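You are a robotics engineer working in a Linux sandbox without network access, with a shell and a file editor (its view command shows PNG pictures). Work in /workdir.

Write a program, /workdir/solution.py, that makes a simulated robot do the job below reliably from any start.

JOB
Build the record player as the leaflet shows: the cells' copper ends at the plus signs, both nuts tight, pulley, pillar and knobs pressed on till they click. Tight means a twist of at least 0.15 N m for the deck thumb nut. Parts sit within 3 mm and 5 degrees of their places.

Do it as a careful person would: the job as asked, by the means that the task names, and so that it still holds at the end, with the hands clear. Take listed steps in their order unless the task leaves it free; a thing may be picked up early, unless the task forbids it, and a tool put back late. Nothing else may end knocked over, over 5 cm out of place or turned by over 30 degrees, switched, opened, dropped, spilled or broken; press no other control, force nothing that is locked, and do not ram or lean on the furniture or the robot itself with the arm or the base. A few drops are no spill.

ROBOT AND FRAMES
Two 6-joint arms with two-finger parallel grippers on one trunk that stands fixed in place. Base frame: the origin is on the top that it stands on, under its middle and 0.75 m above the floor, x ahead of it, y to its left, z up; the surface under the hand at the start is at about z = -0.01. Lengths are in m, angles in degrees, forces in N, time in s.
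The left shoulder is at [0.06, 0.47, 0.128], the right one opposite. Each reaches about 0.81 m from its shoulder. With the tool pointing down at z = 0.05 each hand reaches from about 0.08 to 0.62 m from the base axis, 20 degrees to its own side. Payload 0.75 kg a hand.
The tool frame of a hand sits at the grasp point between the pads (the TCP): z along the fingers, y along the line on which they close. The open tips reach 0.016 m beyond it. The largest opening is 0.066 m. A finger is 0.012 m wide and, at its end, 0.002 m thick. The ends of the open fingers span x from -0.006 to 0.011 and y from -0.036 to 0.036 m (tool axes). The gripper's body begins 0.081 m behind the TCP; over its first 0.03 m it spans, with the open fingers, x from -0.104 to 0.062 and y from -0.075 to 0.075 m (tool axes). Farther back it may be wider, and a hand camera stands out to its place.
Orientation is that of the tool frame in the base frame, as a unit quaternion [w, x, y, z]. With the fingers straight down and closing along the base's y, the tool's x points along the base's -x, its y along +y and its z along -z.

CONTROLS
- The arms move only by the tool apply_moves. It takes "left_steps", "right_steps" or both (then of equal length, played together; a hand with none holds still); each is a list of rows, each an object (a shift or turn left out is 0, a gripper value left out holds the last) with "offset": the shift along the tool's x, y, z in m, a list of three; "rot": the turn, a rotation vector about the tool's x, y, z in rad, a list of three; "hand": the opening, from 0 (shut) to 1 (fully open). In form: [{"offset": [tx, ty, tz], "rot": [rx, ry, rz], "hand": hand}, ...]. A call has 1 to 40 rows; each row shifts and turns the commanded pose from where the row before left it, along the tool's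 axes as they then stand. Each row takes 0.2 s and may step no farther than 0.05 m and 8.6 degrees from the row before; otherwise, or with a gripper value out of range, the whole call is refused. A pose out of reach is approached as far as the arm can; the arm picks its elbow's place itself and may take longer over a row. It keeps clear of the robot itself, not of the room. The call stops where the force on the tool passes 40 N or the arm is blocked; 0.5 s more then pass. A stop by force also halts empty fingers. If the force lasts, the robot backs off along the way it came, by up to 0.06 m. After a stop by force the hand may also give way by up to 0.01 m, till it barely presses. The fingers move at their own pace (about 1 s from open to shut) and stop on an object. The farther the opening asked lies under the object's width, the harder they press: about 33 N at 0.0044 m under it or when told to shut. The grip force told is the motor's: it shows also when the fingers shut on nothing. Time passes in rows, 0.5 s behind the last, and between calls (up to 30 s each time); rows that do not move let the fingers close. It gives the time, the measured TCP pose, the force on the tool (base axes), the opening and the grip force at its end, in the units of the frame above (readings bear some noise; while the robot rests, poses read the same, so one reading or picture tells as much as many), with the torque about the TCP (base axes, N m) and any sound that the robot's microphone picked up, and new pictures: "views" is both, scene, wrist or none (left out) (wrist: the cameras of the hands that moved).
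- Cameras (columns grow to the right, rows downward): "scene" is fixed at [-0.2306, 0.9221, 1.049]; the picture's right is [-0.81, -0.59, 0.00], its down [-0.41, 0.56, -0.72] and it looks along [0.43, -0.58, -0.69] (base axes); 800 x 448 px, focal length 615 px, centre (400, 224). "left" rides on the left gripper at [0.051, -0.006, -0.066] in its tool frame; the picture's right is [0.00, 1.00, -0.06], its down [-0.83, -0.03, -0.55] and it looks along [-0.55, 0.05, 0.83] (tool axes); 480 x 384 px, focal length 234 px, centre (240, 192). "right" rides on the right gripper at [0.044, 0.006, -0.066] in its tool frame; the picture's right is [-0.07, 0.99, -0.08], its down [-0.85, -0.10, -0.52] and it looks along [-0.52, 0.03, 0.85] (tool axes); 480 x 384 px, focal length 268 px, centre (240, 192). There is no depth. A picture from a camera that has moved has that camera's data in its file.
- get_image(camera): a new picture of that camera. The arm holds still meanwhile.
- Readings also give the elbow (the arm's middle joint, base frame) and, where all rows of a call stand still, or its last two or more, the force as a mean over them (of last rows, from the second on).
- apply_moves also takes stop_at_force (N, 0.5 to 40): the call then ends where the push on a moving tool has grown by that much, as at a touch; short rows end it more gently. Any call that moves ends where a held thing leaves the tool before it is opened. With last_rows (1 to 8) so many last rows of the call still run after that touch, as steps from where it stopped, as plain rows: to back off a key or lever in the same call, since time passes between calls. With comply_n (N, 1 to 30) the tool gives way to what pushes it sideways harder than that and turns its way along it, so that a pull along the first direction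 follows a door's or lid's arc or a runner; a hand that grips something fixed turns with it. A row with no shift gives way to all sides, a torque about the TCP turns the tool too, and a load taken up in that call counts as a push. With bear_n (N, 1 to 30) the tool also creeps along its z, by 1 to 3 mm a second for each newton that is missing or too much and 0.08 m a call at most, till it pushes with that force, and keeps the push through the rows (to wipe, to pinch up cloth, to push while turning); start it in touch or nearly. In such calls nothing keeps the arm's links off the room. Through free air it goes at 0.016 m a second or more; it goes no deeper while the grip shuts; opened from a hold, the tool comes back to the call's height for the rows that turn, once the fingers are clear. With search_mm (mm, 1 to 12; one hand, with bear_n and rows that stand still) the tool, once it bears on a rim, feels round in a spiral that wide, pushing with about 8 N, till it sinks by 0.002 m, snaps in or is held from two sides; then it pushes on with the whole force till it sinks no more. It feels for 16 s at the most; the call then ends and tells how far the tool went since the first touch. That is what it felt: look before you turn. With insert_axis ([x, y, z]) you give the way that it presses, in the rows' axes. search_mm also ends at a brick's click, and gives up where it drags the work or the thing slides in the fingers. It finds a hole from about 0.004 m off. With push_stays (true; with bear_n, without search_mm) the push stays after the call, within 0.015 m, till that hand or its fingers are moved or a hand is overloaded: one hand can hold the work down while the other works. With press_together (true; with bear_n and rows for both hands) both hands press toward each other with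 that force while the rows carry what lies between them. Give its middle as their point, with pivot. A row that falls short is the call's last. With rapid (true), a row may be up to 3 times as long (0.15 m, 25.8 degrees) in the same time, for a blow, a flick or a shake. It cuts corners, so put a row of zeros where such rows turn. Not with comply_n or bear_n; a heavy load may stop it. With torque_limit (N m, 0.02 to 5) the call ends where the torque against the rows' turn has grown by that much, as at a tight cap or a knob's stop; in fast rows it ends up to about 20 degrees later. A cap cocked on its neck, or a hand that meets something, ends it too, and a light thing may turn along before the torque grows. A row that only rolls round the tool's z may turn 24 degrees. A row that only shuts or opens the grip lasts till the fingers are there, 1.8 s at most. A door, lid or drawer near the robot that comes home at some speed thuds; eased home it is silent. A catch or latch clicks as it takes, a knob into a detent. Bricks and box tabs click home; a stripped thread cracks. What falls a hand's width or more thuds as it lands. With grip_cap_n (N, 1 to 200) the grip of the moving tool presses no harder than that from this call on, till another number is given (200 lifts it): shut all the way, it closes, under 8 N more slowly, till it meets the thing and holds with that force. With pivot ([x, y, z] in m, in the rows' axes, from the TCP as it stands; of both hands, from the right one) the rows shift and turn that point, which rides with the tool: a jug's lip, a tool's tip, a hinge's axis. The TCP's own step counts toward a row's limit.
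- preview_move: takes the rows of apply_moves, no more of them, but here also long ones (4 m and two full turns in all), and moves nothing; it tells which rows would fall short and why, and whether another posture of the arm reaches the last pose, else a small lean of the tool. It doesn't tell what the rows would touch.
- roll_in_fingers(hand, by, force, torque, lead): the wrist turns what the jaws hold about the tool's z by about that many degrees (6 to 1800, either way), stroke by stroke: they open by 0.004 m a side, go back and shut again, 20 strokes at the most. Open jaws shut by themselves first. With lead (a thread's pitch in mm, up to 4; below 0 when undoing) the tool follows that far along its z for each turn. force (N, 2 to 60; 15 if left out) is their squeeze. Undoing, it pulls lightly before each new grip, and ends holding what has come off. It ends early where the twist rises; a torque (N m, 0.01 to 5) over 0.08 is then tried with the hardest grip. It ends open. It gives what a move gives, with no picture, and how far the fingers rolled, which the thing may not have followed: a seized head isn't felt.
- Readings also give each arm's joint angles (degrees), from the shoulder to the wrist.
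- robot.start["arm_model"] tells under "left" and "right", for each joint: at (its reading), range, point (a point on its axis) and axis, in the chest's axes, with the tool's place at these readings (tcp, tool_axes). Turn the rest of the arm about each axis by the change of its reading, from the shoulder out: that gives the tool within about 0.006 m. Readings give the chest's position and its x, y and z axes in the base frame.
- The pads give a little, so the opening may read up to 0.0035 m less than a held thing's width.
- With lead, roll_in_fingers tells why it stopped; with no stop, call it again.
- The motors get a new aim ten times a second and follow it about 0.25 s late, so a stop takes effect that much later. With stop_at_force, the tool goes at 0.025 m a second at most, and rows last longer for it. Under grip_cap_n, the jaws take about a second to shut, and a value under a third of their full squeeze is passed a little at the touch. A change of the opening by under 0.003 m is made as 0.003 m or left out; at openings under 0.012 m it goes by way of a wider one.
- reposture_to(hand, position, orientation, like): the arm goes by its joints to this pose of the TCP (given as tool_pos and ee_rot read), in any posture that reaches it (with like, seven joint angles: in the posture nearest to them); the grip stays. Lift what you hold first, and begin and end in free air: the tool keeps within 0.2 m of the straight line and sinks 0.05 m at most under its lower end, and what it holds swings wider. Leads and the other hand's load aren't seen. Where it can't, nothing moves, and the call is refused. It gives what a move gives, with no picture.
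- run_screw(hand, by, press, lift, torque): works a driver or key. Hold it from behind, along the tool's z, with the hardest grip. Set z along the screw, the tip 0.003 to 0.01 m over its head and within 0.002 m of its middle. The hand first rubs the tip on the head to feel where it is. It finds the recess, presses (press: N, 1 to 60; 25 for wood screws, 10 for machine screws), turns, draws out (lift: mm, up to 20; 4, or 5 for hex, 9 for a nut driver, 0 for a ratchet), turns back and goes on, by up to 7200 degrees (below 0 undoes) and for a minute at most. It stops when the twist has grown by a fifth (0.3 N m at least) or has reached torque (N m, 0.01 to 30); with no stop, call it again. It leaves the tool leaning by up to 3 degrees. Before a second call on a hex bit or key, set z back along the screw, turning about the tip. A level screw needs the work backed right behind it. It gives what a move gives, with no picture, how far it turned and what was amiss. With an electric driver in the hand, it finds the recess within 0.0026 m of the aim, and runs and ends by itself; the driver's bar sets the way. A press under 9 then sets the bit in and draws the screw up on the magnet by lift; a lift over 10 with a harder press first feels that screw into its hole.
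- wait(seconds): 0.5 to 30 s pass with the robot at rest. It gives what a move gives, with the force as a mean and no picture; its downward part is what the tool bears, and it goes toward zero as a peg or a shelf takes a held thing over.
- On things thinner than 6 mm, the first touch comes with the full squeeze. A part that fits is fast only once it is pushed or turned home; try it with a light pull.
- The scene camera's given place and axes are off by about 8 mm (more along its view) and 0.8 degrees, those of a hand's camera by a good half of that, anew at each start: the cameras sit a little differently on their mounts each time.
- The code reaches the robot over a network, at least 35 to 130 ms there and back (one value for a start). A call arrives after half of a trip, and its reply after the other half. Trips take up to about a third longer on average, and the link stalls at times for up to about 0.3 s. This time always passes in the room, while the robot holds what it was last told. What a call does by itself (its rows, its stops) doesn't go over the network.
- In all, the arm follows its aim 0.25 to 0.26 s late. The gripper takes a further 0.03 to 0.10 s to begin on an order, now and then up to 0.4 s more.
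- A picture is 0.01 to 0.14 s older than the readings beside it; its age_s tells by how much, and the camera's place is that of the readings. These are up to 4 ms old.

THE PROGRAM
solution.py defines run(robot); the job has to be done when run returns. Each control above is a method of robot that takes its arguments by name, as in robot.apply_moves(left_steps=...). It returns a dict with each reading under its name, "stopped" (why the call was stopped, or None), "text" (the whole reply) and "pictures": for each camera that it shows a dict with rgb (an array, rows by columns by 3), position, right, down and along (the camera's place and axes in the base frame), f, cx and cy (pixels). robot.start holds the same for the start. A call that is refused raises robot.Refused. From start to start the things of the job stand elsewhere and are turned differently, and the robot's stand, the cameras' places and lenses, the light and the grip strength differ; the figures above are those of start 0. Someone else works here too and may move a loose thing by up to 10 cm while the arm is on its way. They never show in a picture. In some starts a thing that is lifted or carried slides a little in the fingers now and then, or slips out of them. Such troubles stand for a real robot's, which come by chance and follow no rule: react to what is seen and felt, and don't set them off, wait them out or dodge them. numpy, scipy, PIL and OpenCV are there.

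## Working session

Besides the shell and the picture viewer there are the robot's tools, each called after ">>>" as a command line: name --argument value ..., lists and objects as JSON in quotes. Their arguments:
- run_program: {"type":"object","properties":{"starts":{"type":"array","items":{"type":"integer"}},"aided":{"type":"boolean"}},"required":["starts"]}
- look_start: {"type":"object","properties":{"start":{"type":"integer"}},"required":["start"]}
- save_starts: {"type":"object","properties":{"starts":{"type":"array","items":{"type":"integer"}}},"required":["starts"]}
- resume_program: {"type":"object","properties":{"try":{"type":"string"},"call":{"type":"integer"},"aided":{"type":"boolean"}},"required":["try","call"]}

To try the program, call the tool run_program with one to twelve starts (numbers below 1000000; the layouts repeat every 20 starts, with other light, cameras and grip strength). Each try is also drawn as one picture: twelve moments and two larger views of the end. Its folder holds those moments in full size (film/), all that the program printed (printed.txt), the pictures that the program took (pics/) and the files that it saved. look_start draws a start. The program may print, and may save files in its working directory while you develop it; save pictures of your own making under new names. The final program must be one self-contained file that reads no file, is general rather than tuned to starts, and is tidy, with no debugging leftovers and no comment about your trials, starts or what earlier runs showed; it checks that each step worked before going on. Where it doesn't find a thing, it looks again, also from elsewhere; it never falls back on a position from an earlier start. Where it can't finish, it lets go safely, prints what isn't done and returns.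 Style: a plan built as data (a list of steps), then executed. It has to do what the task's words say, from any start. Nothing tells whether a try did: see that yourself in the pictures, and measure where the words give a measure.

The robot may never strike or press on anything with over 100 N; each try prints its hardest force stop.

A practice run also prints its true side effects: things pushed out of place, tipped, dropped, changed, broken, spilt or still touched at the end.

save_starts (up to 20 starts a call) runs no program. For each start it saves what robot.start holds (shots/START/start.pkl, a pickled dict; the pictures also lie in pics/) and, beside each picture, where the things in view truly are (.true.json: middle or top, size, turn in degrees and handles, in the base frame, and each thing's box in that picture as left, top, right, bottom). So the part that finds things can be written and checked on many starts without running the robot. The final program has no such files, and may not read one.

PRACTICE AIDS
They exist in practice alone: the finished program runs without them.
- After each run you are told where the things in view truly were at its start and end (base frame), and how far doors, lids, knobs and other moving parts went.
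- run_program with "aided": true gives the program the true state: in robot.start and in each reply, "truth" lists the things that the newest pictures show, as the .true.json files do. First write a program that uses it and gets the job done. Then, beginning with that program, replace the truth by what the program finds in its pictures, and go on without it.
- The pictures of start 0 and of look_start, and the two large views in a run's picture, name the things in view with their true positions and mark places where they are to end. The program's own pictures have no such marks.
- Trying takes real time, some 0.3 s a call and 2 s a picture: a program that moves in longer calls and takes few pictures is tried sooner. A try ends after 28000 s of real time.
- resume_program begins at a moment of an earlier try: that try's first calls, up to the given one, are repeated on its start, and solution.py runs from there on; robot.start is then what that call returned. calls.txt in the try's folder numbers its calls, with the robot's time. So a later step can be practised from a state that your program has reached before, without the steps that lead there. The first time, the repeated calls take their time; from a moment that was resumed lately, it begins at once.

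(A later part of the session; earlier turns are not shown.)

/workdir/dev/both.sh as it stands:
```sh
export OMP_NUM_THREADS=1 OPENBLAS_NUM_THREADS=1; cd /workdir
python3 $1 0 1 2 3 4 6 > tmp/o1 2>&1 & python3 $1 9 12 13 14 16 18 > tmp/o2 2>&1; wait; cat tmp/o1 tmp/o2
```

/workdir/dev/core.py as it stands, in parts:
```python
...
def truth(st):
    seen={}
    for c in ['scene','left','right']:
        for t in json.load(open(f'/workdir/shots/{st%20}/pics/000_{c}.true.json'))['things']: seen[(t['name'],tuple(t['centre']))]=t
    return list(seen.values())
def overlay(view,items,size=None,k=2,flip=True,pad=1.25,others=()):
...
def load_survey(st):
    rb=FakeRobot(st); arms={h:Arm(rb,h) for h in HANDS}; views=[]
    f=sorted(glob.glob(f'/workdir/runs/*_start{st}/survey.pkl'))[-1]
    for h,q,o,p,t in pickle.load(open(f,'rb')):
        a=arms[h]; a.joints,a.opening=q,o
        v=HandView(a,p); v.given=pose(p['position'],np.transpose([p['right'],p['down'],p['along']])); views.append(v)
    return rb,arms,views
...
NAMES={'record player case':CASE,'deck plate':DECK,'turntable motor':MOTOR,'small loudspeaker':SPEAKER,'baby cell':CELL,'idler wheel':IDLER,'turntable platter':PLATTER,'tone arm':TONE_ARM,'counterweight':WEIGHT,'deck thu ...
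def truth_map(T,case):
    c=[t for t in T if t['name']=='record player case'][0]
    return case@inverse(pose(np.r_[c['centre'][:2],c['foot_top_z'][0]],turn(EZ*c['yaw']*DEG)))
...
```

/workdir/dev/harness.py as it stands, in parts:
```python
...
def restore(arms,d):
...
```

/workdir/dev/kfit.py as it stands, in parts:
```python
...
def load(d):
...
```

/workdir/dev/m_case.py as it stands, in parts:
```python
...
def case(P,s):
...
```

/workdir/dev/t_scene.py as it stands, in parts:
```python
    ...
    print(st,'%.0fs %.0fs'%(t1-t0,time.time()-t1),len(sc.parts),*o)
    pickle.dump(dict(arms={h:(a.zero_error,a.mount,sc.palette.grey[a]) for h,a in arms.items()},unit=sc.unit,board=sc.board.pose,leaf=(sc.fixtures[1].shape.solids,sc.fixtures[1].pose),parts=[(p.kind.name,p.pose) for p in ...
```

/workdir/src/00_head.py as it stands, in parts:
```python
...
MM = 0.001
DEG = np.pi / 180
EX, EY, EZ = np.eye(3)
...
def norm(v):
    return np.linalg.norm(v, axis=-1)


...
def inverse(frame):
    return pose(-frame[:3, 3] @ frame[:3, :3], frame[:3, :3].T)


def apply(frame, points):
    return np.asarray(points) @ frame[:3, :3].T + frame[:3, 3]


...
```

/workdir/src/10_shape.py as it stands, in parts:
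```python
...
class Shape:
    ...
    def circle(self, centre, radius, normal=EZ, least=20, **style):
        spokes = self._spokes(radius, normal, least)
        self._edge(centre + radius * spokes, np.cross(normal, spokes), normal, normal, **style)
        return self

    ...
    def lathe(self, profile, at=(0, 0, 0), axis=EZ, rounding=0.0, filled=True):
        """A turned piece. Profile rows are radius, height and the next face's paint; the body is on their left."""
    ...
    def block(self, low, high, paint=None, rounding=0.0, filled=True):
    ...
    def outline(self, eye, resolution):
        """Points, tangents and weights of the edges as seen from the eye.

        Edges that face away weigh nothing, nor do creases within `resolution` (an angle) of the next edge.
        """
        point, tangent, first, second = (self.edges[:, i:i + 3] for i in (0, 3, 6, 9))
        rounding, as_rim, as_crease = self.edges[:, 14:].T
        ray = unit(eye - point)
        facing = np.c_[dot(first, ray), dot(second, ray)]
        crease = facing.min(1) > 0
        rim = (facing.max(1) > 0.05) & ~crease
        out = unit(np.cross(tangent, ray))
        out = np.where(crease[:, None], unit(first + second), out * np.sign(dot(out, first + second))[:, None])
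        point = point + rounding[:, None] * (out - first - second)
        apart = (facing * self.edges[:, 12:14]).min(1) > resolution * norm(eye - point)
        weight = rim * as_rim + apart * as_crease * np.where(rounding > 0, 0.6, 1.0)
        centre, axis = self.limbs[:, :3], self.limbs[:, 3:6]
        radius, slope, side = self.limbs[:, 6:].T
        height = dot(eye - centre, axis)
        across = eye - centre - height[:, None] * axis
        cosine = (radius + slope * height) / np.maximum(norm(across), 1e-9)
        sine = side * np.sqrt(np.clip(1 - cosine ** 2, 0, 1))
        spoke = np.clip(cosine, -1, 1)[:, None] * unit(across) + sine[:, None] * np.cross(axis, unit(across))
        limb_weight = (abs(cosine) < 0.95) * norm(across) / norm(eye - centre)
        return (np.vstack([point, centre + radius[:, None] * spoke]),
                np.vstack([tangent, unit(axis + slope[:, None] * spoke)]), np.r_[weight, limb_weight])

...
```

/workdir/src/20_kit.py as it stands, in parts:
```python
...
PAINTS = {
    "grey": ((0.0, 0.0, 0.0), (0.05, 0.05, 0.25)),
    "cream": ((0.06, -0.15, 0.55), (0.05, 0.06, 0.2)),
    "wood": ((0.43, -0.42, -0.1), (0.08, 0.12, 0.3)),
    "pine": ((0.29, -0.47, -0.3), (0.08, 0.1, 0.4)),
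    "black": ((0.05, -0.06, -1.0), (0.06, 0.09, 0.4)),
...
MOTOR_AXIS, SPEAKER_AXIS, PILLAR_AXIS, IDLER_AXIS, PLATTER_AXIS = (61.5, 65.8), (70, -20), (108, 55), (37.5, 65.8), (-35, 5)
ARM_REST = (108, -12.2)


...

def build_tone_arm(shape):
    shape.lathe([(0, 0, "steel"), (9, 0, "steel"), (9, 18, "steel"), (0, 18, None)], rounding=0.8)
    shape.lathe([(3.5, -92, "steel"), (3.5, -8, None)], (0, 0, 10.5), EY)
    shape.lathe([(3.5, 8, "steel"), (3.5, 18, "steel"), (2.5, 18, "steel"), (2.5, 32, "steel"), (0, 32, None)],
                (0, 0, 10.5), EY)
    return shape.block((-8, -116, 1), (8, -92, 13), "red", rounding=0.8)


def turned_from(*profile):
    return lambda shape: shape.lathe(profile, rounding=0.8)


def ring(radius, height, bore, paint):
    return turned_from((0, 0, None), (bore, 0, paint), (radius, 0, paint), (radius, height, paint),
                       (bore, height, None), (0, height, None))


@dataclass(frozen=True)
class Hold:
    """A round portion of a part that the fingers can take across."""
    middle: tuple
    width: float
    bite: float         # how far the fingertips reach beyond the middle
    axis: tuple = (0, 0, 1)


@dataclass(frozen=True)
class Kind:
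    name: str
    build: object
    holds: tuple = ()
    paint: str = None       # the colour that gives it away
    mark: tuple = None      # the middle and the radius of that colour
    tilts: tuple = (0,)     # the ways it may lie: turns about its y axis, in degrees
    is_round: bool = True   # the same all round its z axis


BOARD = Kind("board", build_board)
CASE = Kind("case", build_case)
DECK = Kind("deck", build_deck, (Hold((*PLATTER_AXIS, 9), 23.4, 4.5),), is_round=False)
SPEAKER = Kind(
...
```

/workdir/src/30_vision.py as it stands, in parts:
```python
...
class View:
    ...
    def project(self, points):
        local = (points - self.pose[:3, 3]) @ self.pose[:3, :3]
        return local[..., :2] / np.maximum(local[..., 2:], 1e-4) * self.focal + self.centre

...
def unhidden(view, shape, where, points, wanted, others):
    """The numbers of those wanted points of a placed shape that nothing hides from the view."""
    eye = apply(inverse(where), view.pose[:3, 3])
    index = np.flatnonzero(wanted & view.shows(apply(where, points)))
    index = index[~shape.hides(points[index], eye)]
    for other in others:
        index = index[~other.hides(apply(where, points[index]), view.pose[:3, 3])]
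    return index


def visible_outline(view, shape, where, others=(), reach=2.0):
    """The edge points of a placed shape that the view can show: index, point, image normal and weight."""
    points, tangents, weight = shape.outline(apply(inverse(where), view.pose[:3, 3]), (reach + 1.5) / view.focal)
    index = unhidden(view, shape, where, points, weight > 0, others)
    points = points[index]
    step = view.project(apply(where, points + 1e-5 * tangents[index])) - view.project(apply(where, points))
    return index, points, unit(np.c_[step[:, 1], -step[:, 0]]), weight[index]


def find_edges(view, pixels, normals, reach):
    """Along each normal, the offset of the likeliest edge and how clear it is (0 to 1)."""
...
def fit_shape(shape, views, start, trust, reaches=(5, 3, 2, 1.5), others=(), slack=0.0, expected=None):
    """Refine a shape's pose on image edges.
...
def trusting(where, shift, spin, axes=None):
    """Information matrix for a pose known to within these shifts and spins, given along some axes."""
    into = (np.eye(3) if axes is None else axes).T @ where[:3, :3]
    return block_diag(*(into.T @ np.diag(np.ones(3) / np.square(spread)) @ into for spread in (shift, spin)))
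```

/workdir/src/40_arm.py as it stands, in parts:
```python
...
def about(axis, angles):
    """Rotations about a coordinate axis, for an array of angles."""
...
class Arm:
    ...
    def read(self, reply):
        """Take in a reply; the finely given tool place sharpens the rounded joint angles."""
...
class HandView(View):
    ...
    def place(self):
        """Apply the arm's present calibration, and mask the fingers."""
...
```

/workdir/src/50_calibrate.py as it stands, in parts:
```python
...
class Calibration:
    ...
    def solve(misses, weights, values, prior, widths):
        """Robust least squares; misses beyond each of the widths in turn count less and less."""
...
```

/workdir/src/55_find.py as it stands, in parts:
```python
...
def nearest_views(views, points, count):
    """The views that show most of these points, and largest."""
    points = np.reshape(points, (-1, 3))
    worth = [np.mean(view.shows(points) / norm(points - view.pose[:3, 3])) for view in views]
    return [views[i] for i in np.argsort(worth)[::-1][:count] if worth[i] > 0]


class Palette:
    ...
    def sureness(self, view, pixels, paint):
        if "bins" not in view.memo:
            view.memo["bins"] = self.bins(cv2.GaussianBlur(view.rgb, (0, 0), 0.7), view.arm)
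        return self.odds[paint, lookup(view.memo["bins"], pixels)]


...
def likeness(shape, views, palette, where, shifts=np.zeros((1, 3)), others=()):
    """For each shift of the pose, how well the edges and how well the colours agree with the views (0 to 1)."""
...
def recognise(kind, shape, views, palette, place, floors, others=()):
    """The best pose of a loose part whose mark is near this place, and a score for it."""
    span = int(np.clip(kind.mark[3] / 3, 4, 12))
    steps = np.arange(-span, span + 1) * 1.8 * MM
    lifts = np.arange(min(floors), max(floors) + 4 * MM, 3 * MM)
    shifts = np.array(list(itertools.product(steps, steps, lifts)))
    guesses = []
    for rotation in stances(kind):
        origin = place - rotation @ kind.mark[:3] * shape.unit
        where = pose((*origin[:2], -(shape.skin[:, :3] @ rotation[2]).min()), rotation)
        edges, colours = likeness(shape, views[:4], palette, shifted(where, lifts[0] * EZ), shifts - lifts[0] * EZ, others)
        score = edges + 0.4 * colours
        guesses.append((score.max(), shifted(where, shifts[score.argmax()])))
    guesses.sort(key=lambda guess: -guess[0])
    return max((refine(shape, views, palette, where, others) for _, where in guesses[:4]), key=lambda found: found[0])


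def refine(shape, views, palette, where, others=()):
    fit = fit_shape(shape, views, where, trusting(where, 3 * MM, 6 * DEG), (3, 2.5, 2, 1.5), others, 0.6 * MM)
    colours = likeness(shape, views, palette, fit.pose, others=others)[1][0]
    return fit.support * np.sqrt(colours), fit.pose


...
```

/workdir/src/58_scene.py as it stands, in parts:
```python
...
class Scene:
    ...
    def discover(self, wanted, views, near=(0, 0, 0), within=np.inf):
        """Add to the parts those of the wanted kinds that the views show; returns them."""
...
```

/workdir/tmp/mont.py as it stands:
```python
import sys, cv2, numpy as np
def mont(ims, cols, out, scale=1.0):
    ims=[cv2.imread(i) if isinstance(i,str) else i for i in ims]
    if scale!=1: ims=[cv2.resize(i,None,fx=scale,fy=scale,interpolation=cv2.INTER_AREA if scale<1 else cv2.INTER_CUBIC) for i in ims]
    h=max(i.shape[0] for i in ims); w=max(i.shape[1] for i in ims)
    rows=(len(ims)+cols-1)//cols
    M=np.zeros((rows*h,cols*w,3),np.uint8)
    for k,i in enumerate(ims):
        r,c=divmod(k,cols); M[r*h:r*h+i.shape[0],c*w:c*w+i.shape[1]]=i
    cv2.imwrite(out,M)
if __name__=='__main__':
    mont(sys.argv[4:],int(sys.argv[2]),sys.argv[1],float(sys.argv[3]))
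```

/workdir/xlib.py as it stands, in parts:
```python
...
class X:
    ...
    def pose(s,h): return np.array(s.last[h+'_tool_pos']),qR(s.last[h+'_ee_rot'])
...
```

View /workdir/start0/pics/000_scene.png

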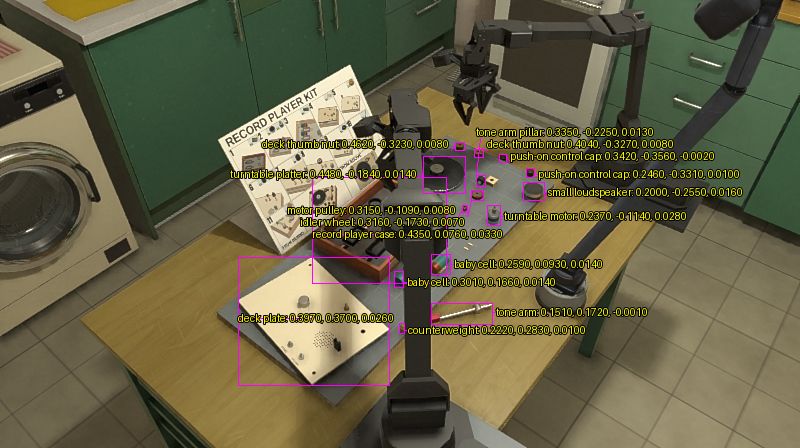

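```bash
cd /workdir && cat dev/refit.py dev/mk_groups.py; ls tmp | head -100; python3 - <<'E'
exec(open('/workdir/dev/core.py').read())
for t in truth(2): print(t['name'],t['centre'],t['size'],t['yaw'],t.get('tilt'),t['foot_top_z'])
E
```

```text
exec(open('/workdir/dev/core.py').read())
from types import SimpleNamespace as NS
def shapefit(build,P,groups,reaches=(4,3,3,2,2,1.5,1.5),sig=1.5):
    keys=list(P); P=dict(P); P0=dict(P); init=[g[0] for g in groups]
    for reach in reaches:
        S={s:[build(NS(**P),s)]+[build(NS(**{**P,k:P[k]+1e-5}),s) for k in keys] for s in {g[1] for g in groups}}
        A=np.eye(len(keys))/sig**2; b=np.array([P0[k]-P[k] for k in keys])/sig**2; sup=[]
        for g,T0 in zip(groups,init):
            T,s,V,slack=g; sh=S[s][0]; I=trusting(T,3*MM if len(V)>1 else 1.5*MM,(1*DEG,1*DEG,3*DEG))
            f=fit_shape(sh,V,T,I,(reach,reach),expected=T0,slack=slack); T=g[0]=f.pose; sup.append(f.support); rows=[]
            for v in V:
                Tv=fit_shape(sh,[v],T,trusting(T,slack+1e-5,1e-3),(reach+2,reach) if slack>.001 else (reach,)).pose
                i,p,n,w=visible_outline(v,sh,Tv,(),reach); v.last=Tv
                if len(i)<6: continue
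                u=v.project(apply(Tv,p)); off,cl=find_edges(v,u,n,reach); eye=apply(inverse(Tv),v.pose[:3,3])
                J=np.array([dot(v.project(apply(Tv,x.outline(eye,.01)[0][i]))-u,n)/1e-5 for x in S[s][1:]]).T; J[abs(J)>30]=0
                K=np.array([dot(v.project(apply(Tv@from_twist(e*1e-6),p))-u,n)/1e-6 for e in np.eye(6)]).T
                W=w*cl/(1+(off/(.5*reach))**2)**2/(.4*reach)**2
                rows.append((J,K,n*slack*v.focal/norm(eye),off+dot(u-v.project(apply(T,p)),n),W))
            if not rows: continue
            J,K=(np.vstack([r[i] for r in rows]) for i in(0,1)); off,W=(np.concatenate([r[i] for r in rows]) for i in(3,4)); K=np.c_[K,block_diag(*[r[2] for r in rows])]
            KK=np.linalg.inv(K.T@(K*W[:,None])+block_diag(I,np.eye(K.shape[1]-6))); JK=J.T@(K*W[:,None])
            A+=J.T@(J*W[:,None])-JK@KK@JK.T; b+=J.T@(W*off)-JK@KK@(K.T@(W*off))
        for k,d in zip(keys,np.linalg.solve(A,b)): P[k]+=d*1.2
    sd=np.sqrt(np.diag(np.linalg.inv(A)))
    print('support %.2f'%np.median(sup),np.array(sup[:2]),' '.join(f'{k}={P[k]:.2f}'+('?' if e>.12 else '') for k,e in zip(keys,sd)))
    return P
def L(s,prof,q=0,sp=1.5,**k): return Shape(s,sp).lathe([tuple(r[:2])+({'s':'steel','d':'dark','b':'brass','r':'red','n':'brown','u':'blue','t':'teal','c':'copper','-':None}[r[2]],) for r in prof],rounding=q,**k)
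def ringb(r,h): return lambda p,s:L(s,[(0,0,'-'),(p.ri,0,'b'),(r+p.dr,0,'b'),(r+p.dr,h+p.dh,'b'),(p.ri,h+p.dh,'-'),(0,h+p.dh,'-')],.5)
def arm(p,s):
    sh=L(s,[(0,0,'s'),(9,0,'s'),(9,18,'s'),(0,18,'-')],.5)
    sh.lathe([(p.rt,p.y1,'steel'),(p.rt,-8.5,None)],(0,0,p.z),EY).lathe([(p.rc,8.5,'steel'),(p.rc,p.yc,'steel'),(p.rs,p.yc,'steel'),(p.rs,p.ys,'steel'),(0,p.ys,None)],(0,0,p.zs),EY,rounding=.4)
    return sh.block((-p.w,p.ys-148,p.z0),(p.w,p.y1,p.z1),'red',rounding=.5)
PARTS={
'motor':(lambda p,s:L(s,[(0,0,'s'),(p.r,0,'s'),(p.r,p.b0,'u'),(p.r,p.b1,'s'),(p.r,p.h,'s'),(p.r2,p.h,'s'),(p.r2,p.h2,'s'),(p.r3,p.h2,'s'),(p.r3,p.h3,'s'),(0,p.h3,'-')],.6),dict(r=15,b0=11,b1=21,h=26,r2=4.5,h2=41,r3=2.5,h3=53)),
'nut':(ringb(12.5,12),dict(dr=0,dh=0,ri=3)),'pulley':(ringb(7,12),dict(dr=0,dh=0,ri=2.6)),'counterweight':(ringb(9,14),dict(dr=0,dh=0,ri=3.2)),
'idler':(lambda p,s:L(s,[(0,0,'r'),(p.r,0,'r'),(p.r,p.h,'r'),(p.r2,p.h,'s'),(p.r2,p.h2,'s'),(p.ri,p.h2,'-'),(0,p.h2,'-')],.5),dict(r=16,h=8.5,h2=10,r2=11,ri=3.3)),
'knob':(lambda p,s:L(s,[(0,0,'-'),(p.ri,0,'n'),(p.r,0,'n'),(p.r,p.h,'n'),(0,p.h,'-')],p.q),dict(r=11,h=16,q=1,ri=3)),
'pillar':(lambda p,s:L(s,[(0,0,'s'),(p.r0,0,'s'),(p.r0,p.h0,'d'),(p.r,p.h0,'d'),(p.r,p.h,'d'),(p.r2,p.h,'s'),(p.r2,40,'s'),(0,40,'-')],.7),dict(r0=4.6,h0=9,r=11,h=27,r2=3)),
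'speaker':(lambda p,s:L(s,[(0,0,'s'),(p.r0,0,'s'),(p.r0,p.h0,'s'),(p.r,p.h0,'s'),(p.r,p.h,'s'),(p.r2,p.h,'d'),(p.r2,28,'d'),(0,28,'-')],p.q),dict(r0=14,r=26,h0=17,h=26.5,r2=23,q=1)),
'platter':(lambda p,s:L(s,[(0,0,'-'),(p.ri,0,'s'),(p.r,0,'s'),(p.r,p.h,'s'),(p.r1,p.h,'d'),(p.r1,p.h1,'d'),(p.r2,p.h1,'s'),(p.r2,p.h2,'s'),(p.r3,p.h2,'s'),(p.r3,25,'s'),(0,25,'-')],p.q,3),dict(ri=12,r=78,h=8,r1=75,h1=9.5,r2=17.5,h2=22,r3=3,q=1)),
'cell':(lambda p,s:L(s,[(0,-25,'t'),(p.r,-25,'t'),(p.r,p.b,'c'),(p.r,p.h,'c'),(0,p.h,'-')],p.q),dict(r=13,b=9,h=24,q=.8)),
'tone arm':(arm,dict(rt=3.5,z=10,rc=4,yc=16,rs=3,ys=34,zs=10,w=8,y1=-91,z0=1,z1=13))}
def groups_of(n): return [[T,s,[as_view(r) for r in V],sl] for T,s,V,sl in pickle.load(open(f'/workdir/tmp/grp_{n}.pkl','rb'))[:16]]
if __name__=='__main__':
    for n in list(PARTS)[int(sys.argv[1])//9::2]:
        B,P=PARTS[n]; G=groups_of(n); print(n,end=' '); P=shapefit(B,P,G)
        ims=[overlay(v,[(B(NS(**P),g[1]),v.last)],190) for g,v in ((G[0],G[0][2][0]),(G[0],G[0][2][1]),(G[1],G[1][2][0]),(G[5],G[5][2][0]))]
        mont(ims,4,f'/workdir/tmp/p_{n}.png')
exec(open('/workdir/dev/core.py').read())
import collections
G=collections.defaultdict(list); F=sum((pickle.load(open(f'/workdir/tmp/col{i}.pkl','rb'))[1] for i in(0,9)),[])
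def rec(v): return dict(rgb=v.rgb,f=v.focal,pose=v.pose,free=v.free)
for st in(0,1,2,3,4,6,9,12,13,14,16,18):
    rb,arms,views,(pts,s,P)=load_cal(st)
    for t,n,T,sup in F:
        if t==st: G[n].append([T,s,[rec(v) for v in nearest_views(views,apply(T,KN[n].build(Shape(s)).edges[::7,:3]),4)],.0006])
R=records('runs/010_start2/views.pkl')
for n in G:
    if n=='pulley': continue
    A=[r for r in R if r['tag'].rsplit(' ',1)[0]==n]
    if A:
        G[n].insert(0,[A[0]['part'],.984,A[:1],0])
        V=[dict(r,pose=inverse(r['part'])@r['pose']) for r in A[1:]]
        G[n].insert(0,[pose((0,0,0),turn(EZ*13*DEG*(n=='tone arm'))),.984,V,.002])
for n in G: pickle.dump(G[n],open(f'/workdir/tmp/grp_{n}.pkl','wb'))
a.png
b.png
bav13.pkl
bav16.pkl
bav9.pkl
big0.pkl
big1.pkl
big12.pkl
big13.pkl
big14.pkl
big16.pkl
big18.pkl
big2.pkl
big3.pkl
big4.pkl
big6.pkl
big9.pkl
cal0.pkl
cal1.pkl
cal12.pkl
cal13.pkl
cal14.pkl
cal16.pkl
cal18.pkl
cal2.pkl
cal3.pkl
cal4.pkl
cal6.pkl
cal9.pkl
col0.pkl
col9.pkl
cov.py
fc.pkl
found0.pkl
found1.pkl
found2.pkl
found3.pkl
found4.pkl
found6.pkl
found9.pkl
grp_case.pkl
grp_cell.pkl
grp_counterweight.pkl
grp_deck.pkl
grp_idler.pkl
grp_knob.pkl
grp_motor.pkl
grp_nut.pkl
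grp_pillar.pkl
grp_platter.pkl
grp_pulley.pkl
grp_speaker.pkl
grp_tone arm.pkl
mont.py
o1
o2
p_cell.png
p_counterweight.png
p_idler.png
p_knob.png
p_motor.png
p_nut.png
p_pillar.png
p_platter.png
p_pulley.png
p_speaker.png
p_tone arm.png
scene0.pkl
scene1.pkl
scene12.pkl
scene13.pkl
scene14.pkl
scene16.pkl
scene18.pkl
scene2.pkl
scene3.pkl
scene4.pkl
scene6.pkl
scene9.pkl
record player case [0.424, -0.004, 0.04] [0.276, 0.197, 0.062] -89.0 0 [0.009, 0.071]
turntable motor [0.224, -0.203, 0.035] [0.03, 0.03, 0.052] -90.0 0 [0.009, 0.061]
small loudspeaker [0.252, -0.465, 0.011] [0.051, 0.051, 0.028] 66.0 0 [-0.003, 0.025]
baby cell [0.228, 0.137, 0.022] [0.049, 0.026, 0.026] 2.0 11 [0.007, 0.037]
baby cell [0.154, 0.075, 0.016] [0.049, 0.026, 0.026] 7.0 19 [-0.005, 0.037]
deck plate [0.359, 0.279, 0.034] [0.276, 0.197, 0.033] 180.0 0 [0.017, 0.05]
idler wheel [0.307, -0.257, 0.014] [0.032, 0.032, 0.01] -90.0 0 [0.009, 0.019]
turntable platter [0.439, -0.295, 0.021] [0.154, 0.154, 0.025] 59.0 0 [0.009, 0.034]
tone arm [0.279, -0.021, 0.018] [0.018, 0.146, 0.018] 180.0 0 [0.009, 0.027]
counterweight [0.187, 0.021, 0.017] [0.018, 0.014, 0.018] 30.0 23 [0.006, 0.029]
deck thumb nut [0.47, -0.402, 0.015] [0.025, 0.025, 0.012] -107.0 0 [0.009, 0.021]
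deck thumb nut [0.321, -0.416, 0.015] [0.025, 0.025, 0.012] 88.0 0 [0.009, 0.021]
motor pulley [0.303, -0.193, 0.015] [0.014, 0.014, 0.012] -90.0 0 [0.009, 0.021]
tone arm pillar [0.348, -0.293, 0.02] [0.022, 0.022, 0.039] 31.0 90 [0.005, 0.035]
push-on control cap [0.28, -0.298, 0.017] [0.022, 0.022, 0.016] -104.0 0 [0.009, 0.025]
push-on control cap [0.4, -0.386, 0.017] [0.022, 0.022, 0.016] 60.0 0 [0.009, 0.025]
```

```bash
cd /workdir && python3 - <<'E'
import re
def sub(f,a,b):
    s=open(f).read(); assert s.count(a)==1,(f,a,s.count(a)); open(f,'w').write(s.replace(a,b))
sub('src/10_shape.py','''        """Points, tangents and weights of the edges as seen from the eye.
''','''        """Points, their shifts by rounding, tangents and weights of the edges as seen from the eye.
''')
sub('src/10_shape.py','''        point = point + rounding[:, None] * (out - first - second)
''','''        inset = rounding[:, None] * (out - first - second)
''')
sub('src/10_shape.py','''        return (np.vstack([point, centre + radius[:, None] * spoke]),
''','''        return (np.vstack([point, centre + radius[:, None] * spoke]), np.vstack([inset, 0 * spoke]),
''')
sub('src/30_vision.py','''    points, tangents, weight = shape.outline(apply(inverse(where), view.pose[:3, 3]), (reach + 1.5) / view.focal)
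    index = unhidden(view, shape, where, points, weight > 0, others)
    points = points[index]
''','''    eye = apply(inverse(where), view.pose[:3, 3])
    points, insets, tangents, weight = shape.outline(eye, (reach + 1.5) / view.focal)
    index = unhidden(view, shape, where, points, weight > 0, others)
    points = (points + insets)[index]
''')
sub('dev/refit.py','x.outline(eye,.01)[0][i]','sum(x.outline(eye,.01)[:2])[i]')
open('dev/ed.py','w').write('''def sub(f,a,b):
    s=open(f).read(); assert s.count(a)==1,(f,a,s.count(a)); open(f,'w').write(s.replace(a,b))
''')
E
export OMP_NUM_THREADS=1 OPENBLAS_NUM_THREADS=1; (python3 dev/refit.py 0 > tmp/o1 2>&1 & python3 dev/refit.py 9 > tmp/o2 2>&1; wait; cat tmp/o1 tmp/o2); cat tmp/mont.py; python3 - <<'E'
import cv2,numpy as np
N=['motor','nut','pulley','counterweight','idler','knob','pillar','speaker','platter','cell','tone arm']
I=[cv2.imread(f'/workdir/tmp/p_{n}.png') for n in N]; I.append(I[0]*0)
cv2.imwrite('/workdir/tmp/a.png',np.hstack([np.vstack(I[:6]),np.vstack(I[6:])]))
E
```

```text
motor support 0.63 [0.36 0.6 ] r=14.43 b0=11.41 b1=20.97 h=29.89 r2=5.11 h2=44.29? r3=1.78 h3=53.24?
pulley support 0.53 [0.57 0.73] dr=-0.28 dh=-0.16? ri=1.68
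idler support 0.91 [0.43 0.83] r=15.85 h=8.85 h2=9.52 r2=11.21 ri=2.61
pillar support 0.64 [0.64 0.69] r0=4.00? h0=9.80? r=10.82 h=25.68? r2=2.65
platter support 0.71 [0.23 0.63] ri=10.32? r=77.75 h=5.48? r1=73.47 h1=9.28? r2=18.32 h2=22.03? r3=1.92 q=3.80?
tone arm support 0.57 [0.41 0.38] rt=2.04 z=8.41 rc=2.88 yc=15.64? rs=1.81 ys=34.40 zs=8.73 w=7.50 y1=-90.80 z0=1.18? z1=13.32?
nut support 0.82 [0.21 0.67] dr=-0.73 dh=0.42 ri=2.67
counterweight support 0.73 [0.28 0.79] dr=-0.34 dh=-0.76 ri=3.03
knob support 0.82 [0.28 0.68] r=10.57 h=17.77? q=2.68? ri=4.17?
speaker support 0.78 [0.23 0.78] r0=14.00 r=26.09 h0=16.78? h=27.58 r2=23.00 q=1.88
cell support 0.82 [0.23 0.73] r=12.69 b=9.18 h=24.08 q=1.90?
import sys, cv2, numpy as np
def mont(ims, cols, out, scale=1.0):
    ims=[cv2.imread(i) if isinstance(i,str) else i for i in ims]
    if scale!=1: ims=[cv2.resize(i,None,fx=scale,fy=scale,interpolation=cv2.INTER_AREA if scale<1 else cv2.INTER_CUBIC) for i in ims]
    h=max(i.shape[0] for i in ims); w=max(i.shape[1] for i in ims)
    rows=(len(ims)+cols-1)//cols
    M=np.zeros((rows*h,cols*w,3),np.uint8)
    for k,i in enumerate(ims):
        r,c=divmod(k,cols); M[r*h:r*h+i.shape[0],c*w:c*w+i.shape[1]]=i
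    cv2.imwrite(out,M)
if __name__=='__main__':
    mont(sys.argv[4:],int(sys.argv[2]),sys.argv[1],float(sys.argv[3]))
```

View /workdir/tmp/a.png

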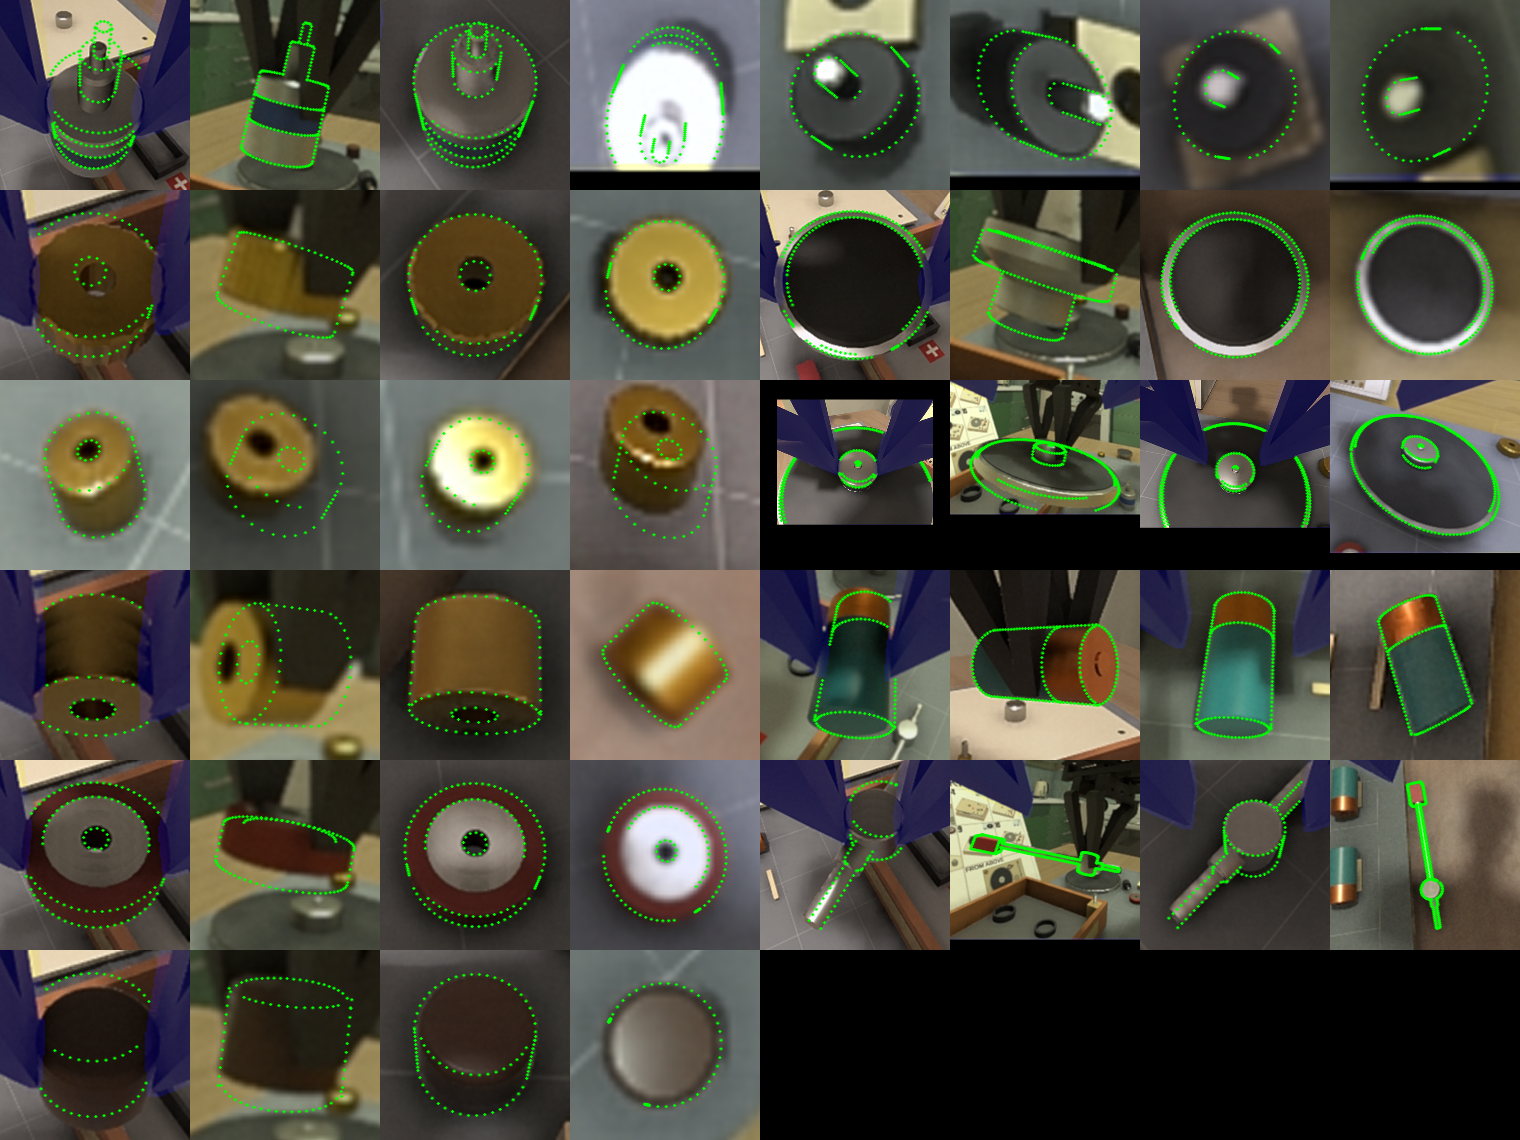

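```bash
cd /workdir && python3 - <<'E'
exec(open('dev/ed.py').read())
s=open('src/20_kit.py').read()
i=s.index('def build_tone_arm'); 
s=s[:i]+'''def build_tone_arm(shape):
    shape.lathe([(0, 0, "steel"), (9, 0, "steel"), (9, 18, "steel"), (0, 18, None)], rounding=0.5)
    shape.lathe([(3, -91, "steel"), (3, -8.5, None)], (0, 0, TUBE_HEIGHT), EY)
    shape.lathe([(4, 8.5, "steel"), (4, 16, "steel"), (2.9, 16, "steel"), (2.9, 34.4, "steel"), (0, 34.4, None)],
                (0, 0, TUBE_HEIGHT), EY, rounding=0.4)
    return shape.block((-7.5, -113.6, 1), (7.5, -91, 13.3), "red", rounding=0.6)


def turned_from(*profile, rounding=0.6):
    return lambda shape: shape.lathe(profile, rounding=rounding)


def ring(radius, height, bore, paint):
    return turned_from((0, 0, None), (bore, 0, paint), (radius, 0, paint), (radius, height, paint),
                       (bore, height, None), (0, height, None))


@dataclass(frozen=True)
class Hold:
    """A round portion of a part that the fingers can take across."""
    middle: tuple
    width: float
    bite: float                 # how far the fingertips reach beyond the middle
    axis: tuple = (0, 0, 1)
    along_x: bool = False       # the fingers should close along the part's x


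@dataclass(frozen=True)
class Kind:
    name: str
    build: object
    holds: tuple = ()
    paint: str = None           # the colour that gives it away
    mark: tuple = None          # the middle and the radius of that colour
    tilts: tuple = (0,)         # the ways it may lie: turns about its y axis, in degrees
    is_round: bool = True       # the same all round its z axis
    two_way: bool = False       # the same upside down
    kilos: float = 0.0


BOARD = Kind("board", build_board)
CASE = Kind("case", build_case)
DECK = Kind("deck", build_deck, (Hold((*PLATTER_AXIS, 8), 23.4, 5.3, along_x=True),), is_round=False, kilos=0.2)
SPEAKER = Kind(
    "speaker",
    turned_from((0, 0, "steel"), (14, 0, "steel"), (14, 17, "steel"), (26, 17, "steel"), (26, 27, "steel"),
                (23, 27, "dark"), (23, 28, "dark"), (0, 28, None), rounding=1.0),
    (Hold((0, 0, 22), 52, 8),), "dark", (0, 0, 24, 20), (0, 25, 57, 180), kilos=0.06)
MOTOR = Kind(
    "motor",
    turned_from((0, 0, "steel"), (14.8, 0, "steel"), (14.8, 11.2, "blue"), (14.8, 21, "steel"), (14.8, 30, "steel"),
                (5, 30, "steel"), (5, 44, "steel"), (2, 44, "steel"), (2, 53, "steel"), (0, 53, None), rounding=1.0),
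    (Hold((0, 0, 21), 30, 7),), "blue", (0, 0, 16, 24), (0, 25, 90), kilos=0.06)
CELL = Kind(
    "cell",
    turned_from((0, -25, "teal"), (12.8, -25, "teal"), (12.8, 9.2, "copper"), (12.8, 24, "copper"), (0, 24, None),
                rounding=1.2),
    (Hold((0, 0, 0), 26, 6),), "teal", (0, 0, -8, 14), (70, 90, 110, 0, 180), kilos=0.06)
NUT = Kind("nut", ring(12.1, 12, 2.8, "brass"), (Hold((0, 0, 6), 25, 3.5),), "brass", (0, 0, 7, 12), (0, 30, 90),
           two_way=True)
PULLEY = Kind("pulley", ring(6.9, 12, 1.9, "brass"), (Hold((0, 0, 6), 14, 3.5),), "brass", (0, 0, 7, 7), (0, 90),
              two_way=True)
WEIGHT = Kind("counterweight", ring(8.85, 13.8, 3.05, "brass"), (Hold((0, 0, 6.9), 18, 4.4),), "brass", (0, 0, 7, 9),
              (0, 67, 90), two_way=True)
KNOB = Kind(
    "knob",
    turned_from((0, 0, None), (3, 0, "brown"), (10.8, 0, "brown"), (10.8, 16, "brown"), (0, 16, None), rounding=1.6),
    (Hold((0, 0, 8), 22, 5.5),), "brown", (0, 0, 9, 11), (0, 30, 90))
IDLER = Kind(
    "idler",
    turned_from((0, 0, "red"), (15.9, 0, "red"), (15.9, 9, "red"), (11.2, 9, "steel"), (11.2, 9.8, "steel"),
                (2.7, 9.8, None), (0, 9.8, None), rounding=0.5),
    (Hold((0, 0, 5), 32, 2.5),), "red", (0, 0, 7, 20), (0, 25, 90, 180))
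PILLAR = Kind(
    "pillar",
    turned_from((0, 0, "steel"), (4.3, 0, "steel"), (4.3, 10, "dark"), (10.9, 10, "dark"), (10.9, 26, "dark"),
                (2.8, 26, "steel"), (2.8, 40, "steel"), (0, 40, None)),
    (Hold((0, 0, 18), 22, 5.3),), "dark", (0, 0, 18, 11), (0, 75, 90, 105))
PLATTER = Kind(
    "platter",
    turned_from((0, 0, "steel"), (77.9, 0, "steel"), (77.9, 8.5, "steel"), (73.8, 8.5, "dark"), (73.8, 10, "dark"),
                (18.6, 10, "steel"), (18.6, 22, "steel"), (2.5, 22, "steel"), (2.5, 25, "steel"), (0, 25, None),
                rounding=1.2),
    (Hold((0, 0, 16), 38, 3.4),), "dark", (0, 0, 10, 75), (0, 8), kilos=0.25)
TONE_ARM = Kind("tone arm", build_tone_arm,
                (Hold((0, 0, 9), 18, 6, along_x=True), Hold((0, -35, TUBE_HEIGHT), 6, 4, (0, 1, 0))),
                "red", (0, -102, 8, 10), (0, 90, -90), is_round=False)
STAND = Kind("pillar's stand", lambda shape: shape.block((-12, -12, 0), (12, 12, 12), "cream").circle((0, 0, 12), 5.5),
             (), "cream", (0, 0, 9, 13), is_round=False)
KINDS = (SPEAKER, MOTOR, CELL, NUT, PULLEY, WEIGHT, KNOB, IDLER, PILLAR, PLATTER, TONE_ARM, STAND)
'''
s=s.replace("ARM_REST = (108, -12.2)\n","ARM_REST, TUBE_HEIGHT = (108, -12.2), 9\n")
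open('src/20_kit.py','w').write(s)
E
cat > dev/t_find.py <<'E'
exec(open('/workdir/dev/core.py').read()); exec(open('/workdir/dev/harness.py').read())
WANT=list(KINDS)+[CELL,NUT,KNOB]
for st in map(int,sys.argv[1:]):
    rb,arms,views=load_survey(st); T=truth(st); sc=restore(list(arms.values()),pickle.load(open(f'/workdir/tmp/scene{st}.pkl','rb')))
    for v in views: v.place()
    sc.parts=sc.parts[:2]; M=truth_map(T,sc.case.pose); log=[]; _c=sc.candidates
    def cand(kind,*a):
        r=_c(kind,*a); log.extend((kind,s,w) for s,w in r); return r
    sc.candidates=cand; t0=time.time(); sc.discover(WANT,views); o=[]; bad=[]
    for k in KINDS[:-1]:
        P=[apply(M,t['centre']) for t in T if NAMES.get(t['name']) is k]; L=[(s,apply(w,sc.shapes[k].middle),w) for kk,s,w in log if kk is k]
        tr=[max([s for s,m,w in L if norm(m-p)<.004],default=0) for p in P]
        fa=max([(s,i) for i,(s,m,w) in enumerate(L) if all(norm(m-p)>.004 for p in P)],default=(0,0))
        miss=any(min([norm(q.middle-p) for q in sc.parts if q.kind is k],default=9)>.004 for p in P)
        if miss or min(tr,default=1)<.36 or fa[0]>.8*min(tr,default=1): o.append('%s%s %d/%d'%('!'*miss,k.name[:6],100*min(tr,default=0),100*fa[0]))
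        if miss:
            for p,t in zip(P,tr):
                if t<max(fa[0],.3):
                    s,m,w=min(L,key=lambda l:norm(l[1]-p)); w=w if norm(m-p)<.02 else pose(p-sc.shapes[k].middle)
                    bad+=[overlay(v,[(sc.shapes[k],w)],130,pad=1.8) for v in nearest_views(views,p,2)]
            if fa[0]>.25: w=L[fa[1]][2]; bad+=[255-overlay(v,[(sc.shapes[k],w)],130,pad=1.8)[:4] if 0 else cv2.rectangle(overlay(v,[(sc.shapes[k],w)],130,pad=1.8),(0,0),(129,129),(0,0,255),2) for v in nearest_views(views,L[fa[1]][1],1)]
    print(st,'%.0fs'%(time.time()-t0),len(sc.parts),*o,sep=', ')
    pickle.dump([cv2.putText(b,str(st),(3,14),0,.5,(0,255,255)) for b in bad],open(f'/workdir/tmp/bad{st}.pkl','wb'))
    d=pickle.load(open(f'/workdir/tmp/scene{st}.pkl','rb')); d['parts']=[(p.kind.name,p.pose) for p in sc.parts]; pickle.dump(d,open(f'/workdir/tmp/scene{st}.pkl','wb'))
E
cat > dev/bad.py <<'E'
import glob,pickle,sys; sys.path[:0]=['/workdir/tmp']
from mont import mont
I=sum((pickle.load(open(f,'rb')) for f in sorted(glob.glob('/workdir/tmp/bad*.pkl'))),[]); print(len(I)); mont(I[:72],min(12,len(I)),'/workdir/tmp/a.png')
E
python3 - <<'E'
exec(open('/workdir/dev/ed.py').read())
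sub('/workdir/src/55_find.py','''    return max((refine(shape, views, palette, where, others) for _, where in guesses[:4]), key=lambda found: found[0])


def refine(shape, views, palette, where, others=()):
    fit = fit_shape(shape, views, where, trusting(where, 3 * MM, 6 * DEG), (3, 2.5, 2, 1.5), others, 0.6 * MM)
    colours = likeness(shape, views, palette, fit.pose, others=others)[1][0]
    return fit.support * np.sqrt(colours), fit.pose
''','''    fits = [fit_shape(shape, views, where, trusting(where, 3 * MM, 6 * DEG), (3, 2.5, 2, 1.5), others, 0.6 * MM)
            for _, where in guesses[:4]]
    return max(((rating(kind, shape, views, palette, fit, others), fit.pose) for fit in fits), key=lambda found: found[0])


def spill(kind, shape, view, palette, where):
    """How much of the part's colour shows just outside its outline."""
    hull = cv2.convexHull(view.project(apply(where, shape.edges[:, :3])).astype(np.float32))[:, 0]
    out = about(2, np.arange(24) * np.pi / 12)[:, :2, 0]
    margin = 1 + 1.2 * MM * view.focal / norm(where[:3, 3] - view.pose[:3, 3])
    return palette.sureness(view, hull[(hull @ out.T).argmax(0)] + margin * out, list(PAINTS).index(kind.paint)).mean()


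def rating(kind, shape, views, palette, fit, others=()):
    colours = likeness(shape, views, palette, fit.pose, others=others)[1][0]
    beyond = np.mean([spill(kind, shape, view, palette, fit.pose) for view in views])
    return fit.support * np.sqrt(max(colours - (0.4 if kind.paint == "dark" else 1) * beyond, 0))
''')
E
time bash dev/both.sh dev/t_find.py; python3 dev/bad.py
```

```text
0, 44s, 17, !speake 0/45, !pulley 31/48, !knob 0/38, pillar 31/20, !platte 0/29
1, 47s, 17, pulley 45/44, !platte 0/32
2, 46s, 17, !speake 0/69, pillar 35/15
3, 46s, 16, !speake 0/44
4, 44s, 16
6, 45s, 16, knob 34/19
9, 43s, 16, knob 43/38
12, 43s, 16, !motor 0/8, !nut 0/60
13, 44s, 17, platte 31/12, !tone a 0/39
14, 47s, 16, !motor 0/58, !nut 0/61, pulley 43/42, counte 41/37, !knob 0/41, !pillar 0/40
16, 42s, 17, knob 34/25
18, 49s, 15, !speake 0/29, !nut 0/41, pulley 31/36, counte 50/40, !knob 0/42, pillar 35/18, !platte 0/20
62
real	4m33.667s
user	8m56.073s
sys	0m1.488s
```

View /workdir/tmp/a.png

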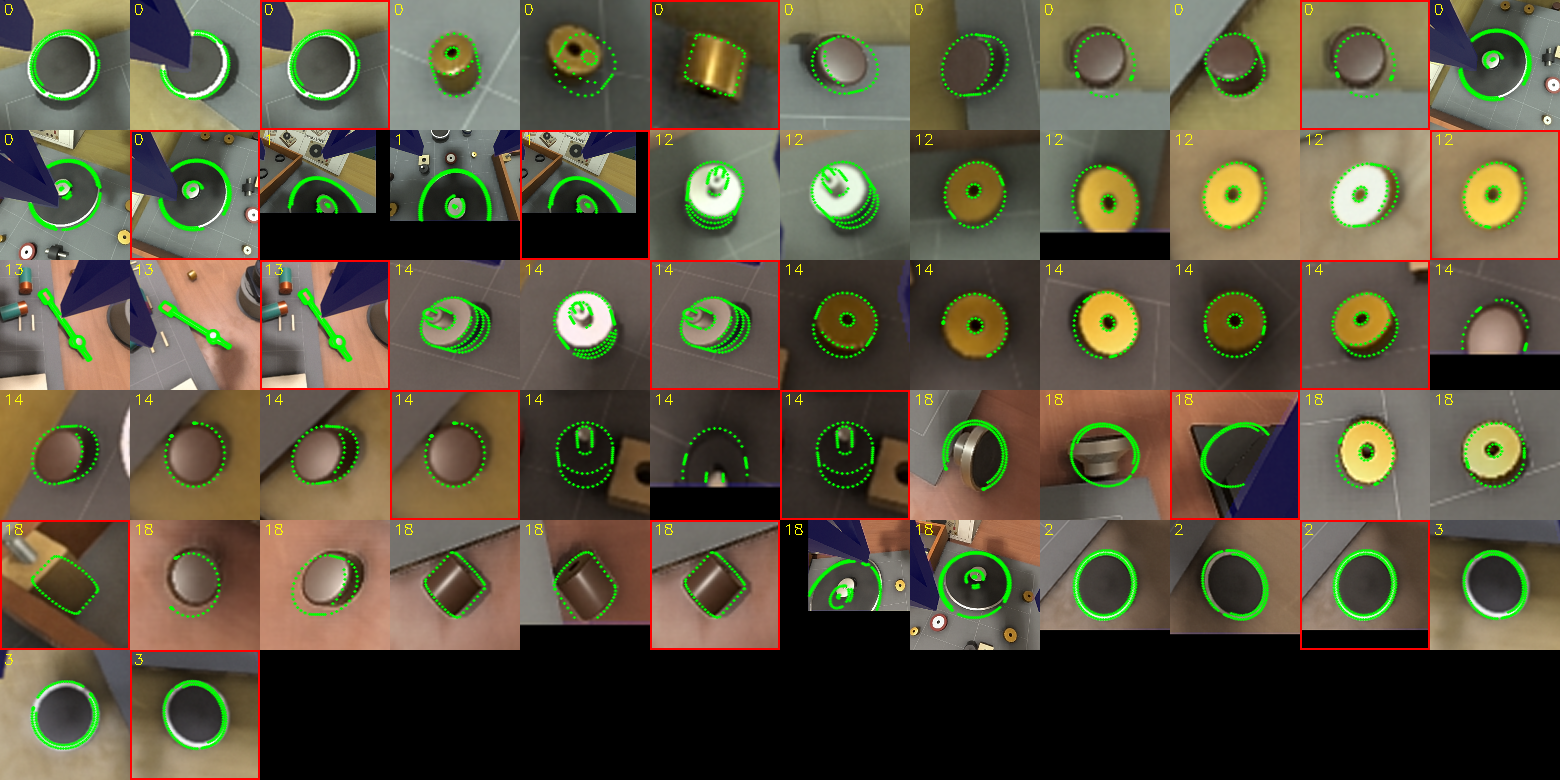

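```bash
cd /workdir && python3 - <<'E'
exec(open('/workdir/dev/core.py').read())
rb,arms,views=load_survey(0)
print('given vs mine mm',np.array([norm(v.given[:3,3]-v.pose[:3,3])/MM for v in views]).round(1))
exec(open('/workdir/dev/harness.py').read())
sc=restore(list(arms.values()),pickle.load(open(f'/workdir/tmp/scene0.pkl','rb')))
for v in views: v.place()
# per-view misfit on the plates
for v in views:
    o=[]
    for th in (sc.case,sc.deck,sc.board):
        about_eye=pose(v.pose[:3,3]); 
        i,p,n,w=visible_outline(v,th.shape,th.pose,[x for x in (sc.case,sc.deck) if x is not th],5)
        if len(p)>8:
            off,cl=find_edges(v,v.project(apply(th.pose,p)),n,5); o.append((n,off,cl*w))
    n,off,w=(np.concatenate(c) for c in zip(*o)); x=np.zeros(2)
    for k in range(6):
        W=w/(1+((off-n@x)/1)**2)**2; x=np.linalg.solve(n.T@(n*W[:,None])+np.eye(2)*.1,n.T@(W*off))
    print('%.1f'%norm(x),end=' ')
print()
p=[t for t in truth(0) if 'pulley' in t['name']][0]; P=apply(truth_map(truth(0),sc.case.pose),p['centre'])
V=nearest_views(views,P,8); print([views.index(v) for v in V])
mont([overlay(v,[(sc.shapes[PULLEY],pose(P-sc.shapes[PULLEY].middle))],130,pad=2) for v in V],8,'/workdir/tmp/a.png')
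E
```

```text
given vs mine mm [0.3 0.2 0.3 0.5 0.1 0.1 0.1 0.2 0.1 0.2 0.1 0.3 0.2 0.1 0.3 0.2 0.5 0.3 0.2 0.2 0.6 0.5 0.5 0.4 0.5 0.4 0.4 0.3 0.2 0.2 0.4 0.4 0.2 0.3 0.3 0.4]
0.2 0.2 0.7 0.5 1.0 0.5 0.4 0.1 0.2 0.4 0.6 0.8 0.2 0.4 0.5 0.6 0.2 0.3 0.9 0.9 0.8 0.0 1.2 0.7 2.7 1.1 3.2 0.7 1.8 1.1 1.1 0.5 2.4 3.6 0.3 0.5 
[35, 19, 33, 32, 20, 24, 1, 16]
```

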